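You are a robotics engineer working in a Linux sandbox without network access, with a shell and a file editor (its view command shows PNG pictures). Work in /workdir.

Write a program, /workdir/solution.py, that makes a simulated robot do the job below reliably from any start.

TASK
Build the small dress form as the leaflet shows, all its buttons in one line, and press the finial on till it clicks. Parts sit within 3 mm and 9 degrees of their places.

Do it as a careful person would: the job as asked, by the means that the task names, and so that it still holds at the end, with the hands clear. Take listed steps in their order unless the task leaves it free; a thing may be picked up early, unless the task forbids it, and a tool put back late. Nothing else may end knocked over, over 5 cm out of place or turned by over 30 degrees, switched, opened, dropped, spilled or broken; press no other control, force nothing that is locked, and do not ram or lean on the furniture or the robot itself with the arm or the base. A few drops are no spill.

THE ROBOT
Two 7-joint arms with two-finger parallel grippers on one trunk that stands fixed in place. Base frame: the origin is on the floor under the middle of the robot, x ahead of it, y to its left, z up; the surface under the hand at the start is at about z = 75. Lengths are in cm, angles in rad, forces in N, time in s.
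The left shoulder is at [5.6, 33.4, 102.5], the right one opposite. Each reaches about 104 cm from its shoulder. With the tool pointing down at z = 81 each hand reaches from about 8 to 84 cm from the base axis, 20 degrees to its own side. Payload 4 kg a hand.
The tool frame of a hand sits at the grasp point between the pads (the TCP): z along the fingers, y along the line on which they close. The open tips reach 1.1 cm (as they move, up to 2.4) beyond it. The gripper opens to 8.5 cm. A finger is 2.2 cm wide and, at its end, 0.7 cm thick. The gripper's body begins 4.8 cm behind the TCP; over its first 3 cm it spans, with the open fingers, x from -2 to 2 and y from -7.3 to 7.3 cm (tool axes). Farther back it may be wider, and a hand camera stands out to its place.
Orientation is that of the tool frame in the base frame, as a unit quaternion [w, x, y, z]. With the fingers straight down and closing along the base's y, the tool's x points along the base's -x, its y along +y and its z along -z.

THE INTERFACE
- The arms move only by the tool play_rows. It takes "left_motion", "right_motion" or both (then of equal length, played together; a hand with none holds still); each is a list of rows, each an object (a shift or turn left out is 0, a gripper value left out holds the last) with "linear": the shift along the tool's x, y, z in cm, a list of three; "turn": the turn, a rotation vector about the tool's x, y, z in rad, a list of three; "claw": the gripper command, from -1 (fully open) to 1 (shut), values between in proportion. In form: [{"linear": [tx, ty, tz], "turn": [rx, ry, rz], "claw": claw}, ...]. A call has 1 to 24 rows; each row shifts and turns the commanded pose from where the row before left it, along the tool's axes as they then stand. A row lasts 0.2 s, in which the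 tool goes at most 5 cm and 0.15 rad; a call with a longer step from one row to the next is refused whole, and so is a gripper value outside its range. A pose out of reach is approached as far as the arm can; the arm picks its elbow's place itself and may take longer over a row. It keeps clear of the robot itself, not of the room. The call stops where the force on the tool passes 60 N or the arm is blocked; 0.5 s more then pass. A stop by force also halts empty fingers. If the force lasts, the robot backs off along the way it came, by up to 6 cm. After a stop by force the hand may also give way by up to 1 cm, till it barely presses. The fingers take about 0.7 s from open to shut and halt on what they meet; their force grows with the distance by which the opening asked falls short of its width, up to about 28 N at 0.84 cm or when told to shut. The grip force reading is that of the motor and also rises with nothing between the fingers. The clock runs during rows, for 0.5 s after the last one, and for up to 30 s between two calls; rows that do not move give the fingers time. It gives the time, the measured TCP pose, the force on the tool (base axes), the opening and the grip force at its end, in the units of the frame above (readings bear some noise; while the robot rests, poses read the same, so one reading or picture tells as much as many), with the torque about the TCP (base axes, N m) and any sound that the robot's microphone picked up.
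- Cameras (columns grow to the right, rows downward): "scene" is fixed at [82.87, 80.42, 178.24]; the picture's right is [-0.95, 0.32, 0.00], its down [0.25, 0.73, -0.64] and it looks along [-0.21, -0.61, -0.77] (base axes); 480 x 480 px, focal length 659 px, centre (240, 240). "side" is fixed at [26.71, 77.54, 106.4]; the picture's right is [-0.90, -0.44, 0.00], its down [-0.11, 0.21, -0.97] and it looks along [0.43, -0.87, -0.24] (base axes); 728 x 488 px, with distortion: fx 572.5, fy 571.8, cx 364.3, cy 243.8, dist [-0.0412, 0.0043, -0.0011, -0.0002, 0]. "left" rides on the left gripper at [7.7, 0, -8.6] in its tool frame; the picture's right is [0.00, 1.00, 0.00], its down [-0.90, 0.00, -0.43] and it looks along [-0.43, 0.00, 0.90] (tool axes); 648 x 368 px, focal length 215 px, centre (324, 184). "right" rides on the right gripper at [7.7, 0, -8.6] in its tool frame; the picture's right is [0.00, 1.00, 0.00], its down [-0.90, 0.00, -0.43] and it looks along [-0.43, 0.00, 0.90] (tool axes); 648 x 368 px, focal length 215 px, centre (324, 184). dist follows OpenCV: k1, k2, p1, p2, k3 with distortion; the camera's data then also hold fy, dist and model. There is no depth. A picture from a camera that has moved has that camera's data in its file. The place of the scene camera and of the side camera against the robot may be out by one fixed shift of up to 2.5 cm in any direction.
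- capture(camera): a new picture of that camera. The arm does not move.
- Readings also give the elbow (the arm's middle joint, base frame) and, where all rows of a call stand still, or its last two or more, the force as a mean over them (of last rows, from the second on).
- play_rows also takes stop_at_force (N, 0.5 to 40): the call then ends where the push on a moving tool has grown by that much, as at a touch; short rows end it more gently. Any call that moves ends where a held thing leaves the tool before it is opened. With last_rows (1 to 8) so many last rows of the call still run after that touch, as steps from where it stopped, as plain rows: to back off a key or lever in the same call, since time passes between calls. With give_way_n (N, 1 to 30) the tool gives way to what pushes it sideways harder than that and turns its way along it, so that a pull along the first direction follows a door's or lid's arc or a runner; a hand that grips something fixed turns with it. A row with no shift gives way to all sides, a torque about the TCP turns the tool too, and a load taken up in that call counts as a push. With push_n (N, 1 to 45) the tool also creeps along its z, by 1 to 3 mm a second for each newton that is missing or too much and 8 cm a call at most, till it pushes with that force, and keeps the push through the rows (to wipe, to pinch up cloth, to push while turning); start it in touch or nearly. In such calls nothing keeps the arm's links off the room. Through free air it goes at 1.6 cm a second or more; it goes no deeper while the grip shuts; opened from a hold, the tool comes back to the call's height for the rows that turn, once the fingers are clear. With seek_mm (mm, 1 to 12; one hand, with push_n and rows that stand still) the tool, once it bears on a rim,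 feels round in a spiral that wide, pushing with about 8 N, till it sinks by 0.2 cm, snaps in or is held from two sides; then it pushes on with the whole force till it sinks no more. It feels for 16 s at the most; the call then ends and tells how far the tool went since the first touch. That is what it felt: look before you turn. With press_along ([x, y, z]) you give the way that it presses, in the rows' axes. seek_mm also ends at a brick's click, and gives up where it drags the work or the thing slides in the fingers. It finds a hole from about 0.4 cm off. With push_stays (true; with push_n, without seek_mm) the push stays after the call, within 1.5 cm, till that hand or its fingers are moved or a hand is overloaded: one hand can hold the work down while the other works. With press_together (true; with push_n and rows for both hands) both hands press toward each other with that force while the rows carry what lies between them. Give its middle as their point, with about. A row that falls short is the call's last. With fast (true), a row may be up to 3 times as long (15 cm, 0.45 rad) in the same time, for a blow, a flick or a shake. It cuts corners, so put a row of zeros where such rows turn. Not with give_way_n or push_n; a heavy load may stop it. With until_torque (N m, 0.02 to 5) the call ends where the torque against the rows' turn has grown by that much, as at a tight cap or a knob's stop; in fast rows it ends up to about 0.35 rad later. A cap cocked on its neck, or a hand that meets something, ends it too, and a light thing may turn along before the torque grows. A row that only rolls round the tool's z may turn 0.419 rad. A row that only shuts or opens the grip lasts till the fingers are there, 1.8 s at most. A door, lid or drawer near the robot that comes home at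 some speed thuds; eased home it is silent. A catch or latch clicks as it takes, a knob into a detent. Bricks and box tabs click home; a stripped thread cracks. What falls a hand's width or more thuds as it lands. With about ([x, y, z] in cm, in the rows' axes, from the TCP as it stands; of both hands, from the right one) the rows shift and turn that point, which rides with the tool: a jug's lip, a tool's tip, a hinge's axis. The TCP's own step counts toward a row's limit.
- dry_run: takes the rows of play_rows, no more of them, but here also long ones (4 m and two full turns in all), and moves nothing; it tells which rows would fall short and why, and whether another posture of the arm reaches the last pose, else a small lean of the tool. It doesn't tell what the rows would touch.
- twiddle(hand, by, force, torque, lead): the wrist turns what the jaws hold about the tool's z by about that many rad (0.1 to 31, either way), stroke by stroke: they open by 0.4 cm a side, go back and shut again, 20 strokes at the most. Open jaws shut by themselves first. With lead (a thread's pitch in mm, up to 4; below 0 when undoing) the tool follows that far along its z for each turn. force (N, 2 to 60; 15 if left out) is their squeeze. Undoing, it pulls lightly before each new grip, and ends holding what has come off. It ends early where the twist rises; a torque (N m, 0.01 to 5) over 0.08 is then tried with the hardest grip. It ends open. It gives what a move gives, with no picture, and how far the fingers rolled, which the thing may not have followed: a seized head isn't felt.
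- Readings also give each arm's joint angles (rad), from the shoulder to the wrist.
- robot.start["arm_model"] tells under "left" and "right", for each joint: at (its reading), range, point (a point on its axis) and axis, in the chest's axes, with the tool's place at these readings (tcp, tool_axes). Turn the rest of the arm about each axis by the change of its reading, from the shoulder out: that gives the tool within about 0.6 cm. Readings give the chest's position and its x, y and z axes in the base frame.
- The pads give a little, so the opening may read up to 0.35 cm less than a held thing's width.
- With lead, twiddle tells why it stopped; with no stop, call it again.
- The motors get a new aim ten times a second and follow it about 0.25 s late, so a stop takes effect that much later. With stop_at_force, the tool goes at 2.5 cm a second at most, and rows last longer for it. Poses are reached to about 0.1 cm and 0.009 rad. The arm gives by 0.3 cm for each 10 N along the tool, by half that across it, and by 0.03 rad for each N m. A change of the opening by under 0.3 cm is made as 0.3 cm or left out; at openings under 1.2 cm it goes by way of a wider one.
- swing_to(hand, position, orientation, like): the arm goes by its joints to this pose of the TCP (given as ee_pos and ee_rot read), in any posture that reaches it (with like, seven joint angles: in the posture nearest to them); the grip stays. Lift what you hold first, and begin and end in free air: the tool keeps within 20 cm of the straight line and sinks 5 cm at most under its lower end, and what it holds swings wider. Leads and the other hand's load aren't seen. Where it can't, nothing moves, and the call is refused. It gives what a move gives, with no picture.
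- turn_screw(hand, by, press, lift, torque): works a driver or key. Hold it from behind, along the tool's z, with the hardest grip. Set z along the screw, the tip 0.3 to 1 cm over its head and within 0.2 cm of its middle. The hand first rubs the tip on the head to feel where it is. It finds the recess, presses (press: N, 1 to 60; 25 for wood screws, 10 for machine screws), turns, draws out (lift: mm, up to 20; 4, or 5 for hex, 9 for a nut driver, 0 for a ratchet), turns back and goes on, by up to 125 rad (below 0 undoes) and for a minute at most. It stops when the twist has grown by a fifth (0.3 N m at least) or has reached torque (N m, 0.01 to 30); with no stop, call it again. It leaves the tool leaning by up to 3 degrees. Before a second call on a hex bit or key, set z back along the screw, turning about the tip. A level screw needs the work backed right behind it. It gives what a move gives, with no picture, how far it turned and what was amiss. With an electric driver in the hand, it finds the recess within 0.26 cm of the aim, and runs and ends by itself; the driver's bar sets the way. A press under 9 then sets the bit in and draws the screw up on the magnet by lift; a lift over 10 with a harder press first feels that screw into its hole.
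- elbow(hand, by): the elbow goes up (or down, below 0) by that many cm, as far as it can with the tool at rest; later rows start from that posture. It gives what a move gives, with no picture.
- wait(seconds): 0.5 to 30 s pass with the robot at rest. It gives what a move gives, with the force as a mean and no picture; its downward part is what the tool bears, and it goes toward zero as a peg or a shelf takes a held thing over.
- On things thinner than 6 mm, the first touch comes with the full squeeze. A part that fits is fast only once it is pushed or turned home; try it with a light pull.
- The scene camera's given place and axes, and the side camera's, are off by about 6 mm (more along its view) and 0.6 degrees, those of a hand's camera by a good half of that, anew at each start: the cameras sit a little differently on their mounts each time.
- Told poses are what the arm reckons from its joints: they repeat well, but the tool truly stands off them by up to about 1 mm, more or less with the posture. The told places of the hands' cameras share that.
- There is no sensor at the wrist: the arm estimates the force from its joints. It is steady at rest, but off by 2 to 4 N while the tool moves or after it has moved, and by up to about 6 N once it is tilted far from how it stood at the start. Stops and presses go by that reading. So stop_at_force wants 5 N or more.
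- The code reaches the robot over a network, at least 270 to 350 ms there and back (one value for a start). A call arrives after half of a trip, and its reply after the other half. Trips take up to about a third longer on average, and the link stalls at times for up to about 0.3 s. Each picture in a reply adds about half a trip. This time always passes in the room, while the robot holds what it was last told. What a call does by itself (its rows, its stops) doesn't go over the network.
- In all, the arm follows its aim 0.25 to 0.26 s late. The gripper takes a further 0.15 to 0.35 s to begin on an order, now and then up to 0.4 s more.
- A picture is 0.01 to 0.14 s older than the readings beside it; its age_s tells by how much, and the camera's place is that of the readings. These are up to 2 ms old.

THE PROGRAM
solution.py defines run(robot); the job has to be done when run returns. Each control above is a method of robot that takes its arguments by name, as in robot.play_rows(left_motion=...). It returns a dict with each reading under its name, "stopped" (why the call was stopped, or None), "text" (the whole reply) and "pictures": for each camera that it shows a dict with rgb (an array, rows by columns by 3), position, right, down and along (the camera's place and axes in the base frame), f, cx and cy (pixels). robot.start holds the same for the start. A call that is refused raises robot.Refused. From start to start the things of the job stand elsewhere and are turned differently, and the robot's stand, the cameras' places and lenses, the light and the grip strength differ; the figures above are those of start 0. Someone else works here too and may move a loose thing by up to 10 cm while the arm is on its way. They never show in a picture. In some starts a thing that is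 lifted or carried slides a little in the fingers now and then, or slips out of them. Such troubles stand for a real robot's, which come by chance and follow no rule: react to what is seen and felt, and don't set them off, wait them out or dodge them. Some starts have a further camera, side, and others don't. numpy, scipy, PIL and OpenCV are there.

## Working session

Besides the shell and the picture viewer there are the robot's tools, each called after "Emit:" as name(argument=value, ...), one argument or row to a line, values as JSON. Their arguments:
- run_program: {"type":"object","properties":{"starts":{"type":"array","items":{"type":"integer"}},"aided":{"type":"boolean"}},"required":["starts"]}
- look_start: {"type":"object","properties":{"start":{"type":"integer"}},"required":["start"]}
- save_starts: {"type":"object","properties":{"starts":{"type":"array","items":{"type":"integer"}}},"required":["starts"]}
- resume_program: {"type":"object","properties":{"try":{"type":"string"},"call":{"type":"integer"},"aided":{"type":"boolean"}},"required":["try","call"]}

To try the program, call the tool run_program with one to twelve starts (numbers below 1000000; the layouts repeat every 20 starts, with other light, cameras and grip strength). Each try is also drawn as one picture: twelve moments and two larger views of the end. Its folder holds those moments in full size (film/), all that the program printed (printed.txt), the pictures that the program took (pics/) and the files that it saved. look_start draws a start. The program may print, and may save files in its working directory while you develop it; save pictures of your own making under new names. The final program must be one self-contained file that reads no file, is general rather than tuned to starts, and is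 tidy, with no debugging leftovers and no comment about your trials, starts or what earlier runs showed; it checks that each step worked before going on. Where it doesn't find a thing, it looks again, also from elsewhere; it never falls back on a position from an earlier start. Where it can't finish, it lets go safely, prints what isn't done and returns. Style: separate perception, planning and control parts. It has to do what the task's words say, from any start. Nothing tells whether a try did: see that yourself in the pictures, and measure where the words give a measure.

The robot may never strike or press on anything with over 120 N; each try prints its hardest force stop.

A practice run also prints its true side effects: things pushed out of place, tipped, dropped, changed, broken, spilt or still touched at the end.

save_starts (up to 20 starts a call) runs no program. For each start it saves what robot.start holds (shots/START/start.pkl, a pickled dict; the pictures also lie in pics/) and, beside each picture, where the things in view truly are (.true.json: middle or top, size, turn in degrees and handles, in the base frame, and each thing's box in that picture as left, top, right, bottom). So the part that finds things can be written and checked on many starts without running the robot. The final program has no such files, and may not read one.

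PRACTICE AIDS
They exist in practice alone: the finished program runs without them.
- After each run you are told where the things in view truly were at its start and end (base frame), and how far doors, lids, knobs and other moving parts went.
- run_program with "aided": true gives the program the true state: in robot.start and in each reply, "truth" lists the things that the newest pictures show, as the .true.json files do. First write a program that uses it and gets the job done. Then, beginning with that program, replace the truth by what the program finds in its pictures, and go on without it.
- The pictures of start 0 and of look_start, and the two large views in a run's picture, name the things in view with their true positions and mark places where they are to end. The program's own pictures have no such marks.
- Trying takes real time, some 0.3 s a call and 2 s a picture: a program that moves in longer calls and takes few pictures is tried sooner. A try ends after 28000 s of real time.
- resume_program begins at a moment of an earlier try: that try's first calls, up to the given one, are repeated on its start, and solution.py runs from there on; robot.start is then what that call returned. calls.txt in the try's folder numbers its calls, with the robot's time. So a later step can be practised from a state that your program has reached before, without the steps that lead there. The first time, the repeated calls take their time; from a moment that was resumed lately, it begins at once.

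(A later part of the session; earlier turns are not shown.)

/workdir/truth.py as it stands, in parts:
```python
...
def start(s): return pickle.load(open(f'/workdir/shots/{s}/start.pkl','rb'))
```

View /workdir/v.png

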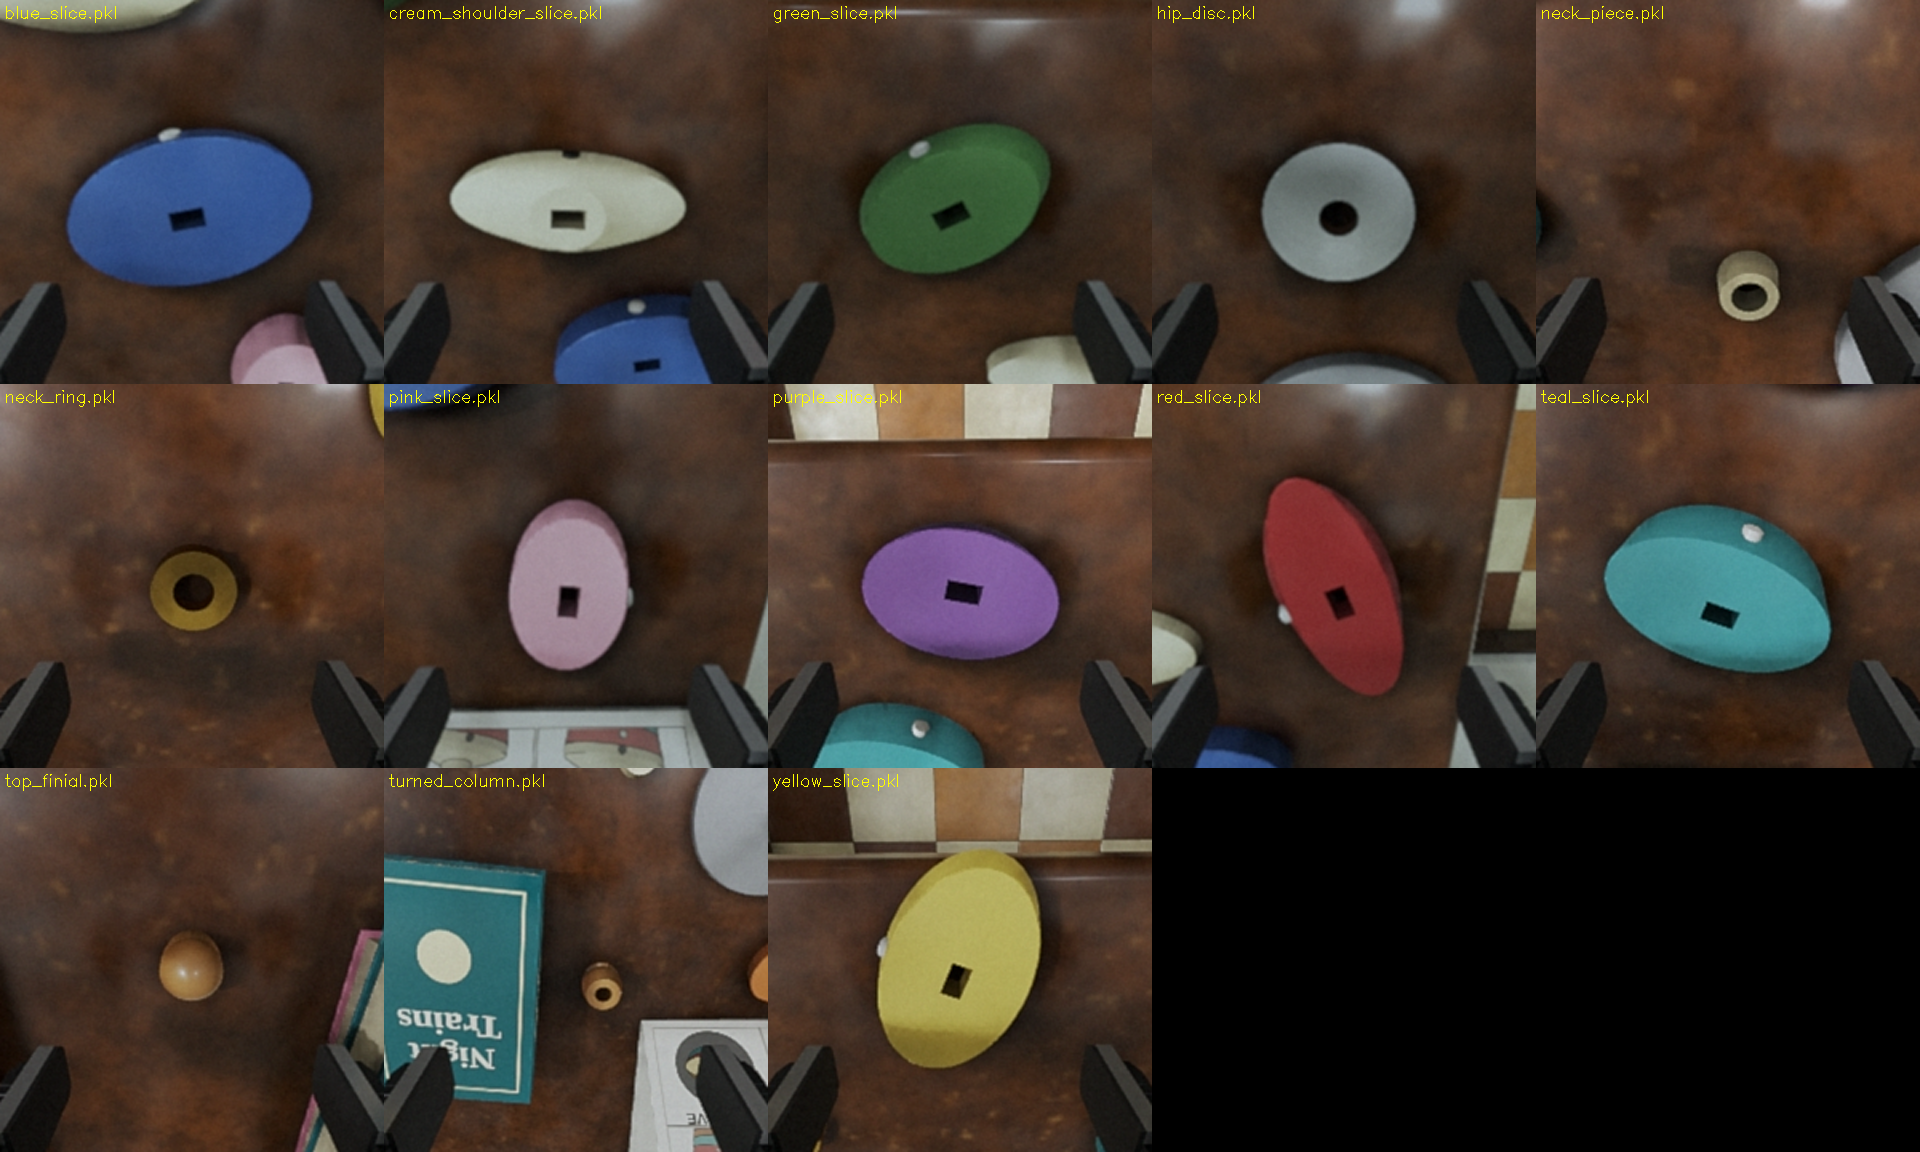

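View /workdir/v2.png

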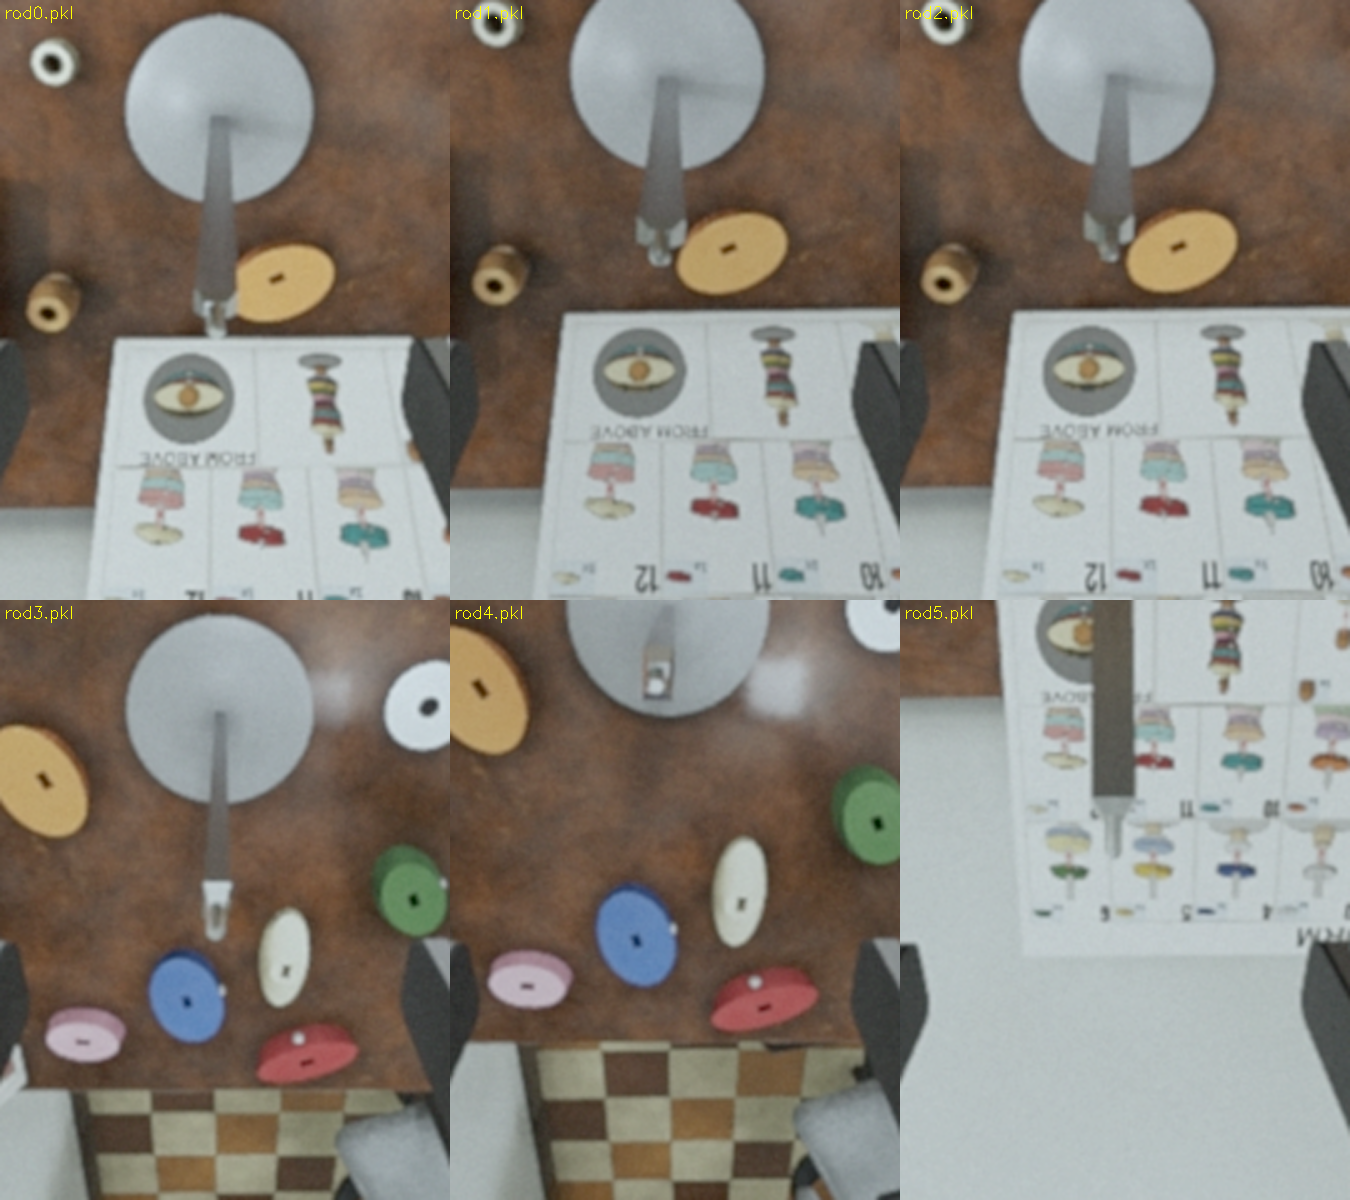

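View /workdir/v3.png

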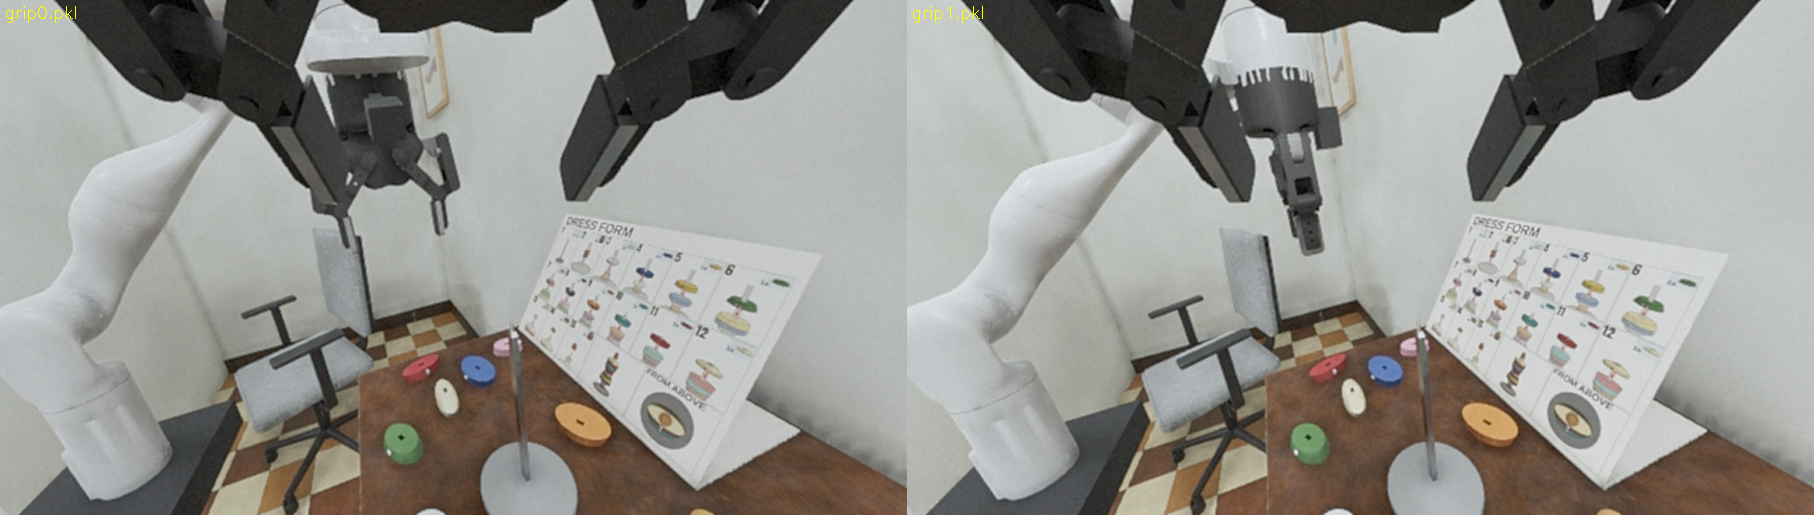

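```bash
cd /workdir; cat > lib1.py <<'E'
import numpy as np, cv2, pickle, time
from scipy.spatial.transform import Rotation as Rot
def quat_R(q): return Rot.from_quat([q[1],q[2],q[3],q[0]]).as_matrix()
DOWN=np.diag([-1.,1,-1])
def rz(a): return Rot.from_euler('z',a).as_matrix()
def wrap(a): return (a+np.pi)%(2*np.pi)-np.pi
def poseR(q): return rz(q[3])@Rot.from_rotvec([q[5],q[4],0]).as_matrix()@DOWN
def P(p,yaw,pitch=0.,roll=0.): return np.array([p[0],p[1],p[2],yaw,pitch,roll],float)
def tip(gap): return 1.1+5.715*np.sqrt(1-((gap/2-0.49)/5.715)**2)-4.32
def claw(gap): return float(np.clip(1-2*gap/8.5,-1,1))
class Arm:
    def __init__(s,robot,side,st):
        s.r=robot; s.side=side; s.st=st; s.sg=1 if side=='left' else -1; s.yaw=0.
        s.S=np.array([5.6,33.4*s.sg,102.5])
    def get(s,k): return s.st['last'][s.side+'_'+k]
    @property
    def p(s): return np.array(s.get('ee_pos'),float)
    @property
    def R(s): return quat_R(s.get('ee_rot'))
    @property
    def q(s):
        x,y,z,w=Rot.from_matrix(s.R@DOWN).as_quat()
        yaw=s.yaw+wrap(2*np.arctan2(z,w)-s.yaw)
        v=Rot.from_matrix(rz(-yaw)@s.R@DOWN).as_rotvec()
        return P(s.p,yaw,v[1],v[0])
    def unwrap(s,p,yaw):
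        mid=np.arctan2(p[1]-s.S[1],p[0]-s.S[0])+2.76*s.sg
        return mid+wrap(yaw-mid)
    def rows(s,qs,c=None,step=3.5,ang=0.13):
        out=[]; a=s.q
        for b in qs:
            n=max(1,int(np.ceil(np.linalg.norm(b[:3]-a[:3])/step)),int(np.ceil(np.linalg.norm(b[3:]-a[3:])*1.05/ang)))
            for i in range(n):
                u,v=a+(b-a)*i/n,a+(b-a)*(i+1)/n
                Ru=poseR(u)
                row={'linear':(Ru.T@(v[:3]-u[:3])).tolist(),'turn':Rot.from_matrix(Ru.T@poseR(v)).as_rotvec().tolist()}
                if c is not None: row['claw']=c
                out.append(row)
            a=b
        return out
    def play(s,rows,**kw):
        for i in range(0,len(rows),24):
            r=s.r.play_rows(**{s.side+'_motion':rows[i:i+24]},**kw); s.st['last']=r
            s.yaw=s.q[3] if len(rows)<24 else s.yaw
            extra={k:v for k,v in r.items() if not k.startswith(('left','right','chest')) and k not in('t','text','pictures','truth','stopped')}
            if extra: print('   extra',extra)
            if r['stopped']: print('   stopped',r['stopped']); break
        return r
    def go(s,*qs,c=None,step=3.5,ang=0.13,**kw):
        qs=[np.array(q,float) for q in qs]
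        r=s.play(s.rows(qs,c,step,ang),**kw); s.yaw=qs[-1][3]
        e=s.q-qs[-1]
        if np.linalg.norm(e[:3])>0.25 or np.abs(e[3:]).max()>0.02: print('   short',s.side,e.round(2),s.get('joint angles'))
        return r
    def grip(s,c): return s.play([{'claw':c}])
    def look(s,name=None):
        r=s.r.capture(camera=s.side); pic=r['pictures'][s.side]
        if 'truth' in r: s.st['T'].update({t['name']:t for t in r['truth']})
        if name: pickle.dump((pic,s.p,s.R,s.get('finger_gap')),open(name+'.pkl','wb'))
        return pic
E
cat lib1.py > solution.py; cat >> solution.py <<'E'
ORDER=['turned column','hip disc','blue slice','yellow slice','green slice','pink slice','purple slice','orange slice','teal slice','red slice','cream shoulder slice','neck piece','neck ring','top finial']
TH=1.03
def run(robot):
    st={'last':robot.start,'T':{t['name']:t for t in robot.start['truth']}}
    T=st['T']
    L=Arm(robot,'left',st); Rr=Arm(robot,'right',st)
    print(robot.dry_run(left_motion=[{'linear':[-50,0,0]},{'linear':[50,0,0],'turn':[0,0,2]}]))
    print(robot.dry_run(left_motion=[{'linear':[-5,0,0]},{'linear':[5,0,0],'turn':[0,0,-2]}]))
    for c in (-0.5,0,0.5,0.8,-1): L.grip(c); print(c,L.get('finger_gap'))
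    park={L:P([40,42,106],1.0),Rr:P([40,-42,106],-1.0)}
    Rr.go(park[Rr])
    stage=np.array([47,-5.5]); seat=76.4
    for name in ORDER:
        t=T[name]; c=np.array(t['centre']); w=t['size'][1]; h=t['size'][2]; key=name.split()[0]+name.split()[-1]
        print('==',name,st['last']['t'])
        A=L if c[1]>0 else Rr
        if A is Rr: L.go(P([*L.p[:2],106],L.q[3],L.q[4]),park[L])
        slice_='slice' in name
        py=np.radians(t['yaw']) if slice_ else (0 if c[0]>70 else np.pi/2*A.sg)
        if name=='top finial': py=0.0
        if name=='neck piece': py=-0.6
        if name=='orange slice': py=np.radians(t['yaw']+180)
        off=wrap(np.radians(t['yaw'])-py) if slice_ else 0
        py=A.unwrap(c,py)
        d=A.S[:2]-c[:2]; dist=np.linalg.norm(d); lean=max(0,np.arcsin(min(1,(dist-71.5)/31)))
        dl=rz(-py)[:2,:2]@d/dist
        q=P(c,py,lean*dl[0],-lean*dl[1]); R=poseR(q)
        low=0.25+lean*w/2*abs(dl[1])+(0.5 if h>2.5 else 0)+lean*1.1
        q[:3]=np.array([c[0],c[1],75+low])-R[:,2]*tip(w)
        hi=q.copy(); hi[2]=92 if dist>66 else 104
        mid=P([55,20*A.sg,104],py,0,0)
        A.go(mid,c=claw(w+2)); A.go(hi); A.go(q+[0,0,4,0,0,0]); A.go(q,step=1.5); A.grip(1); print('  gap',A.get('finger_gap'),A.get('ft_force'))
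        A.go(hi); mid[4:]=q[4:]; A.go(mid)
        q2=q.copy(); q2[3]=A.unwrap(stage,np.pi-off) if slice_ else np.pi/2*A.sg
        q2[:3]=np.array([*stage,75+low+0.08])-poseR(q2)[:,2]*tip(w)
        A.go(P([*q2[:2],100],*q2[3:])); A.go(q2+[0,0,2,0,0,0]); A.go(q2,step=0.7); A.grip(claw(w+2)); A.go(q2+[0,0,10,0,0,0]); A.look()
        if A is Rr: A.go(P([*q2[:2],104],*q2[3:]),park[Rr])
        t=T[name]; print('  staged',t['centre'],t['yaw'],t['tilt']); c=np.array(t['centre'])
        y=L.unwrap(c,np.radians(t['yaw']) if slice_ else np.pi)
        g=P(c,y,TH); R=poseR(g); back=np.array([np.cos(y),np.sin(y),0])
        gz=0.15 if h<2.5 else 0.6
        corner=np.array([-1.1,0,tip(w)])
        g[:3]=np.array([c[0],c[1],75+gz])-back*0.25-R@corner
        L.go(P([*g[:2],100],y,0.5),c=claw(w+2)); L.go(g+[0,0,5,0,0,0]); L.go(g,step=1.5); L.look(key+'0'); L.grip(1); print('  gap',L.get('finger_gap'),L.get('ft_force'))
        L.go(g+[0,0,5,0,0,0],step=1.5); L.look(key+'1'); t=T[name]; print('  held',t['centre'],t['yaw'],t['tilt'])
        f=T['dress form foot']; fy=L.unwrap(f['centre'],np.radians(f['yaw']))
        u=P(g,fy,TH); u[:3]=np.array([*f['centre'][:2],100.2])+rz(fy-y)@(g[:3]-[c[0],c[1],75])
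        L.go(P([*g[:2],u[2]+1],y,TH)); L.go(u+[0,0,1,0,0,0]); L.look(key+'2'); t=T[name]; f=T['dress form foot']
        print('  over',t['centre'],t['yaw'],t['tilt'],'foot',f['centre'],f['yaw'],f['tilt'])
        L.go(u+[0,0,-1.5,0,0,0],step=0.3,stop_at_force=6); L.look(key+'3'); print('  f',L.get('ft_force'),L.p-u[:3])
        r=L.go(u+[0,0,seat-100.2-0.5,0,0,0],step=1.0,stop_at_force=7); print('  f',L.get('ft_force'),L.p-u[:3],'bottom',100.2+L.p[2]-u[2])
        L.look(key+'4'); robot.capture(camera='side')
        L.grip(claw(w+2)); q=L.q; b=np.array([np.cos(fy),np.sin(fy),0.6,0,0,0])
        L.go(q+8*b); L.go(P([*L.p[:2],106],fy,TH)); L.look(key+'5')
        t=T[name]; f=T['dress form foot']; print('  end',t['centre'],t['yaw'],t['tilt'],t['foot_top_z'],'foot',f['centre'],f['yaw'],f['tilt'])
        seat=t['foot_top_z'][1]
        if name=='green slice': break
E
```

```text
(no output)
```

Emit:
run_program(
  starts=[0],
  aided=true,
)

```text
start 0: the program ran to its end; ended at 303 s after 175 calls; force stops 0; side effects: none; picture: runs/004_start0/film.png
truly, at the start (base frame, cm): dress form foot middle [64.3, 3.8, 87.2], turned 87.0 degrees; turned column middle [77.9, -8.6, 76.6], turned -151.0 degrees; hip disc middle [50.9, 3.1, 75.4], turned 46.0 degrees; blue slice middle [67.1, 27.0, 75.8], turned -79.0 degrees; yellow slice middle [46.9, -29.5, 75.8], turned -22.0 degrees; green slice middle [50.0, 17.3, 75.8], turned -63.0 degrees; pink slice middle [76.1, 31.5, 75.8], turned 174.0 degrees; purple slice middle [48.2, -15.7, 75.8], turned 78.0 degrees; orange slice middle [76.5, 8.1, 75.8], turned 116.0 degrees; teal slice middle [57.2, -18.5, 75.8], turned -112.0 degrees; red slice middle [56.8, 33.7, 75.8], turned 21.0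 degrees; cream shoulder slice middle [59.2, 23.5, 76.0], turned -93.0 degrees; neck piece middle [60.9, -6.4, 75.7], turned 42.0 degrees; neck ring middle [55.5, -37.6, 75.4], turned -173.0 degrees; top finial middle [69.4, -32.8, 76.3], turned 134.0 degrees; book middle [77.3, -20.7, 78.9], turned -96.0 degrees
truly, at the end (base frame, cm): dress form foot middle [64.3, 3.8, 87.2], turned 87.0 degrees; turned column middle [64.3, 3.7, 78.6], turned 29.0 degrees; hip disc middle [47.0, -5.0, 75.4], turned 46.0 degrees; blue slice middle [67.1, 27.0, 75.8], turned -79.0 degrees; yellow slice middle [47.2, -5.7, 76.7], turned 180.0 degrees; green slice middle [50.0, 17.3, 75.8], turned -63.0 degrees; pink slice middle [76.1, 31.5, 75.8], turned 174.0 degrees; purple slice middle [48.2, -15.7, 75.8], turned 78.0 degrees; orange slice middle [76.5, 8.1, 75.8], turned 116.0 degrees; teal slice middle [57.2, -18.5, 75.8], turned -112.0 degrees; red slice middle [56.8, 33.7, 75.8], turned 21.0 degrees; cream shoulder slice middle [59.2, 23.5, 76.0], turned -93.0 degrees; neck piece middle [60.9, -6.4, 75.7], turned 42.0 degrees; neck ring middle [55.5, -37.6, 75.4], turned -173.0 degrees; top finial middle [69.4, -32.8, 76.3], turned 134.0 degrees; dress form leaflet middle [91.9, 16.5, 88.3], turned -90.0 degrees
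1.007, 1.389, 2.403, 1.452, 1.663, -1.974, -3.061]
   short left [ 4.04 -3.18  0.55 -1.56  0.44 -0.  ] [1.007, 1.389, 2.403, 1.452, 1.663, -1.974, -3.061]
   short left [ 4.42  8.56  1.61  0.17  0.18 -0.  ] [1.211, 1.295, 2.194, 1.332, 1.721, -2.054, -3.06]
   short left [-0.16 -0.16  0.41 -0.01 -0.   -0.  ] [1.365, 1.466, 1.723, 1.415, 1.655, -1.737, -3.063]
   short left [-0.16 -0.16  2.41 -0.01 -0.   -0.  ] [1.365, 1.466, 1.723, 1.417, 1.655, -1.735, -3.063]
   short left [-0.26  0.15 -2.99 -0.   -0.    0.01] [1.34, 1.473, 1.883, 1.398, 1.607, -1.899, -3.06]
  staged [50.0, 17.3, 75.8] -63.0 0
   short left [-3.850e+00 -2.175e+01 -1.554e+01 -2.050e+00 -5.000e-01  1.000e-02] [1.349, 1.445, 1.84, 1.401, 1.644, -1.861, -3.06]
   short left [ -3.87 -21.64   2.27  -2.05  -1.03   0.  ] [1.349, 1.464, 1.871, 1.405, 1.627, -1.881, -3.058]
   short left [ -3.81 -21.57   7.3   -2.04  -1.03   0.  ] [1.34, 1.494, 1.918, 1.407, 1.588, -1.923, -3.063]
  gap 0.0 [-1.0, -0.5, -0.9]
   short left [-3.920e+00 -2.155e+01  2.220e+00 -2.040e+00 -1.020e+00  1.000e-02] [1.349, 1.497, 1.92, 1.422, 1.587, -1.916, -3.058]
  held [50.0, 17.3, 75.8] -63.0 0
   short left [-3.990e+00 -2.144e+01 -1.888e+01 -2.040e+00 -1.020e+00  1.000e-02] [1.349, 1.496, 1.92, 1.428, 1.59, -1.918, -3.053]
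  over [50.0, 17.3, 75.8] -63.0 0 foot [64.3, 3.8, 87.2] 87.0 0
   extra {'stopped in row 9 (left hand)': "the force on the tool changed by as much as was asked; the commanded pose now lies on the row's line, as far along as the tool got"}
   stopped stopped in row 9 (left hand): the force on the tool changed by as much as was asked; the commanded pose now lies on the row's line, as far along as the tool got
   short left [-0.03 -0.08  0.52  0.    0.01  0.  ] [0.419, 0.956, 0.871, 1.196, 1.524, -1.801, -1.08]
  f [-2.9, -1.0, 1.2] [-0.0319854  -0.08194048 -0.97971799]
   extra {'stopped in row 2 (left hand)': "the force on the tool changed by as much as was asked; the commanded pose now lies on the row's line, as far along as the tool got"}
   stopped stopped in row 2 (left hand): the force on the tool changed by as much as was asked; the commanded pose now lies on the row's line, as far along as the tool got
   short left [-1.000e-02 -5.000e-02  2.222e+01 -0.000e+00  1.000e-02 -1.000e-02] [0.414, 0.956, 0.862, 1.197, 1.522, -1.801, -1.07]
  f [-2.5, -1.5, 2.8] [-0.0119854  -0.05194048 -0.97971799] bottom 99.22028201227114
  end [50.0, 17.3, 75.8] -63.0 0 [75.0, 76.6] foot [64.3, 3.8, 87.2] 87.0 0
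```

```bash
cd /workdir; cut -c1-700 runs/004_start0/printed.txt
```

```text
{'stopped': None, 'text': 'left hand would fall short: row 1, 2 (row 1: joint 6, 7 at its end (1 is at the shoulder); short by 26.9 cm and 0.0 rad; another posture of the arm reaches the last pose)', 'left hand would fall short': 'row 1, 2 (row 1: joint 6, 7 at its end (1 is at the shoulder); short by 26.9 cm and 0.0 rad; another posture of the arm reaches the last pose)', 'truth': [{'name': 'dress form foot', 'centre': [64.3, 3.8, 87.2], 'size': [12.0, 12.0, 24.5], 'yaw': 87.0, 'tilt': 0, 'foot_top_z': [75.0, 99.5]}, {'name': 'turned column', 'centre': [77.9, -8.6, 76.6], 'size': [3.4, 3.4, 3.2], 'yaw': -151.0, 'tilt': 0, 'foot_top_z': [75.0, 78.2]}, {'name': 'hip disc', 'centre': [50.9, 3.
{'stopped': None, 'text': 'every row is in reach', 'every row is in reach': '', 'truth': [{'name': 'dress form foot', 'centre': [64.3, 3.8, 87.2], 'size': [12.0, 12.0, 24.5], 'yaw': 87.0, 'tilt': 0, 'foot_top_z': [75.0, 99.5]}, {'name': 'turned column', 'centre': [77.9, -8.6, 76.6], 'size': [3.4, 3.4, 3.2], 'yaw': -151.0, 'tilt': 0, 'foot_top_z': [75.0, 78.2]}, {'name': 'hip disc', 'centre': [50.9, 3.1, 75.4], 'size': [5.4, 5.4, 0.9], 'yaw': 46.0, 'tilt': 0, 'foot_top_z': [75.0, 75.9]}, {'name': 'blue slice', 'centre': [67.1, 27.0, 75.8], 'size': [8.7, 5.6, 1.6], 'yaw': -79.0, 'tilt': 0, 'foot_top_z': [75.0, 76.6]}, {'name': 'yellow slice', 'centre': [46.9, -29.5, 75.8], 'size': [8.7, 5.6, 1
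-0.5 6.45
0 4.25
0.5 2.11
0.8 0.87
-1 8.53
== turned column 10.6
  gap 3.41 [-0.6, 2.2, 2.1]
  staged [47.1, -5.5, 76.6] 121.0 0
  gap 3.35 [-2.6, -1.3, -0.2]
  held [47.1, -5.5, 81.7] 121.0 0
  over [64.4, 3.8, 102.9] 29.0 0 foot [64.3, 3.8, 87.2] 87.0 0
  f [-1.6, -1.8, -1.7] [-0.02340959 -0.029927   -1.46080129]
   extra {'stopped in row 23 (left hand)': "the force on the tool changed by as much as was asked; the commanded pose now lies on the row's line, as far along as the tool got"}
   stopped stopped in row 23 (left hand): the force on the tool changed by as much as was asked; the commanded pose now lies on the row's line, as far along as the tool got
   short left [-0.01 -0.05  1.04 -0.    0.01 -0.  ] [-0.229, 1.253, -0.538, 1.223, 2.468, -0.934, -1.026]
  f [-3.2, -1.3, 0.9] [-1.34095873e-02 -4.99270024e-02 -2.32608013e+01] bottom 76.93919871423881
  end [64.3, 3.7, 78.6] 29.0 0 [77.0, 80.2] foot [64.3, 3.8, 87.2] 87.0 0
== hip disc 86.3
  gap 5.39 [-0.8, -1.1, -0.1]
   short left [ 0.14 -0.15 -0.18  0.   -0.01 -0.  ] [1.04, 0.691, 0.595, 1.096, 2.78, -1.456, -2.089]
  staged [46.9, -5.5, 75.4] 46.0 0
   short left [-0.02 -0.05  9.82  0.   -0.3  -0.  ] [1.731, 1.735, 2.258, 1.878, 1.548, -1.541, -3.063]
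   short left [ 0.   -0.05 14.85  0.   -0.3  -0.  ] [1.731, 1.731, 2.257, 1.876, 1.548, -1.543, -3.063]
  gap 0.0 [-2.9, -0.9, -0.9]
   short left [ 0.   -0.05  9.84  0.   -0.3  -0.  ] [1.731, 1.731, 2.257, 1.876, 1.548, -1.543, -3.063]
  held [46.9, -5.5, 75.4] 46.0 0
   short left [-3.000e-02 -5.000e-02 -1.092e+01  0.000e+00 -2.900e-01 -1.000e-02] [1.735, 1.731, 2.264, 1.874, 1.557, -1.538, -3.063]
  over [46.9, -5.5, 75.4] 46.0 0 foot [64.3, 3.8, 87.2] 87.0 0
   extra {'stopped in row 9 (left hand)': "the force on the tool changed by as much as was asked; the commanded pose now lies on the row's line, as far along as the tool got"}
   stopped stopped in row 9 (left hand): the force on the tool changed by as much as was asked; the commanded pose now lies on the row's line, as far along as the tool got
   short left [ 0.15  0.02  0.56 -0.01  0.01 -0.01] [0.452, 0.993, 0.974, 1.19, 1.445, -1.864, -1.082]
  f [-2.5, -2.1, 0.9] [ 0.15072539  0.01978446 -0.93861388]
   extra {'stopped in row 2 (left hand)': "the force on the tool changed by as much as was asked; the commanded pose now lies on the row's line, as far along as the tool got"}
   stopped stopped in row 2 (left hand): the force on the tool changed by as much as was asked; the commanded pose now lies on the row's line, as far along as the tool got
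   short left [ 1.300e-01 -9.000e-02  1.949e+01 -0.000e+00  1.000e-02  0.000e+00] [0.449, 0.993, 0.967, 1.185, 1.45, -1.862, -1.091]
  f [-2.4, -2.3, 1.9] [ 0.13072539 -0.09021554 -1.00861388] bottom 99.19138612041542
  end [46.9, -5.5, 75.4] 46.0 0 [75.0, 75.9] foot [64.3, 3.8, 87.2] 87.0 0
== blue slice 139.1
   short left [ 3.62 -2.74  0.68 -1.27  0.38 -0.  ] [0.962, 1.382, 2.424, 1.417, 1.642, -2.051, -3.063]
   short left [-8.43 -9.68  0.71 -1.27  0.38 -0.  ] [0.96, 1.382, 2.421, 1.419, 1.642, -2.049, -3.061]
   short left [-8.46 -9.51 23.3  -1.27  0.38 -0.  ] [0.958, 1.384, 2.421, 1.426, 1.644, -2.047, -3.056]
   short left [-8.57 -9.49 27.16 -1.27  0.38 -0.  ] [0.962, 1.388, 2.421, 1.431, 1.644, -2.047, -3.053]
  gap 0.0 [-1.8, -1.1, -0.6]
   short left [-8.52 -9.37  0.42 -1.26  0.38  0.  ] [0.958, 1.384, 2.416, 1.429, 1.646, -2.047, -3.058]
   short left [ 3.53 -2.26  0.45 -1.26  0.38  0.  ] [0.958, 1.384, 2.416, 1.429, 1.649, -2.047, -3.063]
   short left [4.11 8.89 1.58 0.18 0.14 0.  ] [1.206, 1.276, 2.162, 1.33, 1.742, -2.054, -3.054]
   short left [ 0.29  0.86  2.07  0.02  0.01 -0.  ] [1.356, 1.468, 1.778, 1.433, 1.646, -1.778, -3.061]
   short left [0.14 0.04 0.93 0.   0.   0.  ] [1.358, 1.504, 1.73, 1.428, 1.611, -1.737, -3.065]
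   short left [-0.27 -0.15 -7.02 -0.01  0.   -0.  ] [1.37, 1.443, 1.705, 1.419, 1.679, -1.719, -3.061]
  staged [67.1, 27.0, 75.8] -79.0 0
   short left [-20.19 -31.   -19.33  -1.75  -0.49   0.  ] [1.365, 1.452, 1.731, 1.44, 1.667, -1.733, -3.061]
   short left [-20.09 -30.67  -1.38  -1.74  -1.01   0.  ] [1.36, 1.503, 1.808, 1.456, 1.607, -1.796, -3.054]
   short left [-19.76 -29.88   3.49  -1.71  -0.99   0.  ] [1.37, 1.477, 1.768, 1.487, 1.644, -1.735, -3.061]
  gap 0.0 [-1.8, -2.6, 0.7]
   short left [-1.954e+01 -2.920e+01 -1.530e+00 -1.680e+00 -9.700e-01  1.000e-02] [1.379, 1.461, 1.747, 1.52, 1.66, -1.695, -3.061]
  held [67.1, 27.0, 75.8] -79.0 0
   short left [-1.916e+01 -2.837e+01 -2.228e+01 -1.660e+00 -9.400e-01  1.000e-02] [1.37, 1.538, 1.869, 1.55, 1.581, -1.785, -3.06]
  over [67.1, 27.0, 75.8] -79.0 0 foot [64.3, 3.8, 87.2] 87.0 0
   extra {'stopped in row 9 (left hand)': "the force on the tool changed by as much as was asked; the commanded pose now lies on the row's line, as far along as the tool got"}
   stopped stopped in row 9 (left hand): the force on the tool changed by as much as was asked; the commanded pose now lies on the row's line, as far along as the tool got
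   short left [ 0.05 -0.14  0.47 -0.    0.    0.01] [0.396, 0.948, 0.815, 1.176, 1.56, -1.777, -1.091]
  f [-2.6, -3.7, 0.4] [ 0.05265725 -0.14335351 -1.02644739]
   extra {'stopped in row 2 (left hand)': "the force on the tool changed by as much as was asked; the commanded pose now lies on the row's line, as far along as the tool got"}
   stopped stopped in row 2 (left hand): the force on the tool changed by as much as was asked; the commanded pose now lies on the row's line, as far along as the tool got
   short left [ 5.000e-02 -1.200e-01  2.377e+01 -0.000e+00  1.000e-02  0.000e+00] [0.394, 0.946, 0.81, 1.182, 1.562, -1.773, -1.082]
  f [-2.2, -3.6, 2.2] [ 0.05265725 -0.12335351 -1.02644739] bottom 99.1735526068491
  end [67.1, 27.0, 75.8] -79.0 0 [75.0, 76.6] foot [64.3, 3.8, 87.2] 87.0 0
== yellow slice 189.0
  gap 5.49 [-0.2, -0.2, 0.6]
   short right [ 0.08 -0.03  0.82  0.01  0.    0.  ] [0.574, 0.761, -0.019, 1.672, 0.021, 0.71, -0.6]
   short right [-0.01  0.   -0.84 -0.   -0.    0.  ] [0.576, 0.623, -0.021, 1.606, 0.016, 0.915, -0.604]
  staged [47.1, -5.5, 76.7] -179.0 0
   short left [-4.000e-02  1.000e-02  1.167e+01  0.000e+00 -3.400e-01  1.000e-02] [1.716, 1.639, 2.232, 1.822, 1.611, -1.546, -3.063]
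   short left [-1.500e-01 -7.000e-02  1.566e+01 -1.000e-02 -3.300e-01  0.000e+00] [1.731, 1.669, 2.222, 1.848, 1.59, -1.522, -3.06]
  gap 0.0 [-3.2, -0.4, 0.2]
   short left [-1.400e-01 -6.000e-02  1.067e+01 -1.000e-02 -3.300e-01  0.000e+00] [1.731, 1.669, 2.222, 1.848, 1.59, -1.524, -3.06]
  held [47.1, -5.5, 76.7] -179.0 0
   short left [-1.400e-01 -6.000e-02 -1.053e+01 -1.000e-02 -3.300e-01  0.000e+00] [1.731, 1.669, 2.222, 1.848, 1.59, -1.524, -3.06]
  over [47.1, -5.5, 76.7] -179.0 0 foot [64.3, 3.8, 87.2] 87.0 0
   extra {'stopped in row 9 (left hand)': "the force on the tool changed by as much as was asked; the commanded pose now lies on the row's line, as far along as the tool got"}
   stopped stopped in row 9 (left hand): the force on the tool changed by as much as was asked; the commanded pose now lies on the row's line, as far along as the tool got
   short left [-0.01 -0.12  0.47 -0.    0.   -0.  ] [0.433, 0.967, 0.902, 1.196, 1.501, -1.817, -1.079]
  f [-2.8, -1.5, 0.3] [-0.00734275 -0.12335351 -1.02644739]
   extra {'stopped in row 2 (left hand)': "the force on the tool changed by as much as was asked; the commanded pose now lies on the row's line, as far along as the tool got"}
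   stopped stopped in row 2 (left hand): the force on the tool changed by as much as was asked; the commanded pose now lies on the row's line, as far along as the tool got
   short left [ 2.000e-02 -8.000e-02  2.309e+01  0.000e+00  0.000e+00 -0.000e+00] [0.431, 0.967, 0.902, 1.196, 1.501, -1.819, -1.08]
  f [-2.8, -2.6, 0.8] [ 0.02265725 -0.08335351 -1.00644739] bottom 99.19355260684908
  end [47.1, -5.5, 76.7] -179.0 0 [75.9, 77.5] foot [64.3, 3.8, 87.2] 87.0 0
== green slice 255.8
   short left [ 4.09 -3.13  0.69 -1.56  0.44  0.  ] [1.007, 1.389, 2.407, 1.457, 1.66, -1.97, -3.06]
   short left [ 9.09 -0.43  0.69 -1.56  0.44  0.  ] [1.007, 1.389, 2.407, 1.457, 1.66, -1.97, -3.06]
   short left [ 9.09 -0.43 23.33 -1.56  0.44  0.  ] [1.007, 1.389, 2.407, 1.457, 1.66, -1.97, -3.06]
   short left [ 9.03 -0.49 27.17 -1.56  0.44 -0.  ] [1.007, 1.391, 2.403, 1.452, 1.663, -1.974, -3.061]
  gap 0.0 [-2.4, -1.4, 0.5]
   short left [ 9.04 -0.48  0.55 -1.56  0.44 -0.  ] [1.007, 1.389, 2.403, 1.452, 1.663, -1.974, -3.061]
   short left [ 4.04 -3.18  0.55 -1.56  0.44 -0.  ] [1.007, 1.389, 2.403, 1.452, 1.663, -1.974, -3.061]
   short left [ 4.42  8.56  1.61  0.17  0.18 -0.  ] [1.211, 1.295, 2.194, 1.332, 1.721, -2.054, -3.06]
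   short left [-0.16 -0.16  0.41 -0.01 -0.   -0.  ] [1.365, 1.466, 1.723, 1.415, 1.655, -1.737, -3.063]
   short left [-0.16 -0.16  2.41 -0.01 -0.   -0.  ] [1.365, 1.466, 1.723, 1.417, 1.655, -1.735, -3.063]
   short left [-0.26  0.15 -2.99 -0.   -0.    0.01] [1.34, 1.473, 1.883, 1.398, 1.607, -1.899, -3.06]
  staged [50.0, 17.3, 75.8] -63.0 0
   short left [-3.850e+00 -2.175e+01 -1.554e+01 -2.050e+00 -5.000e-01  1.000e-02] [1.349, 1.445, 1.84, 1.401, 1.644, -1.861, -3.06]
   short left [ -3.87 -21.64   2.27  -2.05  -1.03   0.  ] [1.349, 1.464, 1.871, 1.405, 1.627, -1.881, -3.058]
   short left [ -3.81 -21.57   7.3   -2.04  -1.03   0.  ] [1.34, 1.494, 1.918, 1.407, 1.588, -1.923, -3.063]
  gap 0.0 [-1.0, -0.5, -0.9]
   short left [-3.920e+00 -2.155e+01  2.220e+00 -2.040e+00 -1.020e+00  1.000e-02] [1.349, 1.497, 1.92, 1.422, 1.587, -1.916, -3.058]
  held [50.0, 17.3, 75.8] -63.0 0
   short left [-3.990e+00 -2.144e+01 -1.888e+01 -2.040e+00 -1.020e+00  1.000e-02] [1.349, 1.496, 1.92, 1.428, 1.59, -1.918, -3.053]
  over [50.0, 17.3, 75.8] -63.0 0 foot [64.3, 3.8, 87.2] 87.0 0
   extra {'stopped in row 9 (left hand)': "the force on the tool changed by as much as was asked; the commanded pose now lies on the row's line, as far along as the tool got"}
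   stopped stopped in row 9 (left hand): the force on the tool changed by as much as was asked; the commanded pose now lies on the row's line, as far along as the tool got
   short left [-0.03 -0.08  0.52  0.    0.01  0.  ] [0.419, 0.956, 0.871, 1.196, 1.524, -1.801, -1.08]
  f [-2.9, -1.0, 1.2] [-0.0319854  -0.08194048 -0.97971799]
   extra {'stopped in row 2 (left hand)': "the force on the tool changed by as much as was asked; the commanded pose now lies on the row's line, as far along as the tool got"}
   stopped stopped in row 2 (left hand): the force on the tool changed by as much as was asked; the commanded pose now lies on the row's line, as far along as the tool got
   short left [-1.000e-02 -5.000e-02  2.222e+01 -0.000e+00  1.000e-02 -1.000e-02] [0.414, 0.956, 0.862, 1.197, 1.522, -1.801, -1.07]
  f [-2.5, -1.5, 2.8] [-0.0119854  -0.05194048 -0.97971799] bottom 99.22028201227114
  end [50.0, 17.3, 75.8] -63.0 0 [75.0, 76.6] foot [64.3, 3.8, 87.2] 87.0 0
```

```bash
cd /workdir; cat > kin.py <<'E'
import numpy as np
from scipy.spatial.transform import Rotation as Rot
def turn(axis,a):
    x,y,z=axis; K=np.array([[0,-z,y],[z,0,-x],[-y,x,0]])
    return np.eye(3)+np.sin(a)*K+(1-np.cos(a))*K@K
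def wrap(a): return (a+np.pi)%(2*np.pi)-np.pi
class Chain:
    def __init__(s,start,side):
        m=start['arm_model'][side]; C=np.array(start['chest axes']).T; o=np.array(start['chest position'])
        s.sg=1 if side=='left' else -1
        s.lim=np.array(m['range'])
        s.points=np.array(m['point']+[m['tcp']])@C.T+o
        s.axes=np.array(m['axis'])@C.T; s.axes/=np.linalg.norm(s.axes,axis=1)[:,None]
        s.R=Rot.from_matrix(C@np.array(m['tool_axes']).T).as_matrix()
        s.points,s.axes,s.R=s.fk(-np.array(m['at']))
    def fk(s,q):
        R=np.eye(3); pts=[s.points[0]]; ax=[]
        for i in range(7):
            ax.append(R@s.axes[i]); R=R@turn(s.axes[i],q[i]); pts.append(pts[-1]+R@(s.points[i+1]-s.points[i]))
        return np.array(pts),np.array(ax),R@s.R
    def jac(s,q):
        pts,ax,R=s.fk(q)
        return pts[-1],R,np.vstack([np.cross(ax,pts[-1]-pts[:-1]).T,ax.T])
    def follow(s,q,p,R,n=3):
        for _ in range(n):
            p0,R0,J=s.jac(q)
            e=np.r_[p-p0,Rot.from_matrix(R@R0.T).as_rotvec()]
            W=np.array([.01,.01,.01,1,1,1]); J=J*W[:,None]
            q=q+J.T@np.linalg.solve(J@J.T+1e-5*np.eye(6),e*W)
        return q
    def swivel(s,q):
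        pts,_,_=s.fk(q); S,E,W=pts[1],pts[3],pts[5]; u=(W-S)/np.linalg.norm(W-S)
        out=np.cross([0,0,1],u); out/=np.linalg.norm(out); upv=np.cross(u,out)
        return np.arctan2(s.sg*(E-S)@out,(E-S)@upv)
E
python3 -c "
from kin import *; from truth import *
np.set_printoptions(precision=3,suppress=True)
d=start(0)
for side in ('left','right'):
    c=Chain(d,side); print(c.points,c.axes,c.R,c.swivel(d[side+'_joint angles']))
print([ (round(Chain(start(s),'left').swivel(start(s)['left_joint angles']),2),round(Chain(start(s),'right').swivel(start(s)['right_joint angles']),2)) for s in range(20)])
print(set((c,p['f'],p['rgb'].shape,'dist' in p) for s in range(20) for c,p in start(s)['pictures'].items() if c in('left','right')))
"
cat lib1.py > solution.py; cat >> solution.py <<'E'
def run(robot):
    st={'last':robot.start}
    L=Arm(robot,'left',st); Rr=Arm(robot,'right',st)
    log=[]
    def rec(tag): log.append((tag,st['last']['t'],L.get('joint angles'),L.p,L.R))
    q0=L.get('joint angles'); p0=L.get('ee_pos'); r0=L.get('ee_rot')
    def reset():
        r=robot.swing_to(hand='left',position=p0,orientation=r0,like=q0); st['last']=r; L.yaw=0; rec('swing'); return r
    Rr.go(P([35,-42,106],0))
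    rec('start')
    for k in range(6): L.go(P(p0,0.5*(k+1))); rec('roll')
    print(reset()['text'][:200])
    L.go(P([50,20,104],3.0)); rec('mixed'); reset()
    for p in [[55,0,106],[45,0,90],[45,30,90],[70,30,90],[45,30,110]]: L.go(P(p,0)); rec('lin')
    reset()
    for k in range(3): L.go(P(p0,0,-0.3*(k+1))); rec('tilt')
    reset()
    L.go(P([45,10,100],3.0)); rec('mixed')
    for k in range(3): L.go(P([45,10,100],3.0,0.33*(k+1))); rec('tilt')
    L.go(P([45,10,85],3.0,1.)); rec('lin')
    L.go(P([45,10,105],3.0,1.)); rec('lin')
    L.go(P([60,10,105],1.5,1.)); rec('mixed')
    reset()
    pickle.dump((log,{k:v for k,v in robot.start.items() if k!='pictures'}),open('log.pkl','wb'))
E
```

```text
[[  5.997  33.009  89.63 ]
 [  6.004  33.546 102.47 ]
 [  5.999  34.179 123.507]
 [  5.993  33.54  144.544]
 [  5.993  32.902 165.393]
 [  6.003  32.888 175.979]
 [  6.005  32.871 192.719]
 [  6.014  32.879 206.929]] [[ 0.  0. -1.]
 [ 0.  1.  0.]
 [ 0.  0.  1.]
 [ 0.  1. -0.]
 [ 0.  0.  1.]
 [ 0.  1. -0.]
 [ 0.  0.  1.]] [[-1. -0.  0.]
 [ 0. -1.  0.]
 [ 0.  0.  1.]] 0.5224695624980029
[[  5.983 -32.991  89.63 ]
 [  5.983 -33.526 102.47 ]
 [  5.986 -34.167 123.505]
 [  5.985 -33.527 144.541]
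 [  5.982 -32.887 165.385]
 [  5.987 -32.877 175.979]
 [  5.992 -32.86  192.719]
 [  5.999 -32.862 206.929]] [[ 0.  0.  1.]
 [ 0.  1.  0.]
 [ 0. -0. -1.]
 [ 0.  1.  0.]
 [-0.  0. -1.]
 [ 0.  1.  0.]
 [-0.  0. -1.]] [[-1. -0.  0.]
 [ 0. -1. -0.]
 [ 0. -0.  1.]] 0.5506018526413753
[(np.float64(0.52), np.float64(0.55)), (np.float64(-0.55), np.float64(0.22)), (np.float64(-0.27), np.float64(0.21)), (np.float64(0.17), np.float64(0.38)), (np.float64(0.21), np.float64(0.49)), (np.float64(0.72), np.float64(0.19)), (np.float64(1.13), np.float64(0.24)), (np.float64(0.55), np.float64(0.23)), (np.float64(0.27), np.float64(0.23)), (np.float64(0.78), np.float64(0.48)), (np.float64(0.96), np.float64(0.15)), (np.float64(0.71), np.float64(0.08)), (np.float64(0.4), np.float64(0.57)), (np.float64(0.44), np.float64(0.48)), (np.float64(1.15), np.float64(0.42)), (np.float64(0.35), np.float64(0.29)), (np.float64(0.19), np.float64(0.19)), (np.float64(0.25), np.float64(0.11)), (np.float64(0.26), np.float64(0.29)), (np.float64(-0.27), np.float64(0.05))]
{('right', 214.6, (368, 648, 3), False), ('left', 214.6, (368, 648, 3), False)}
```

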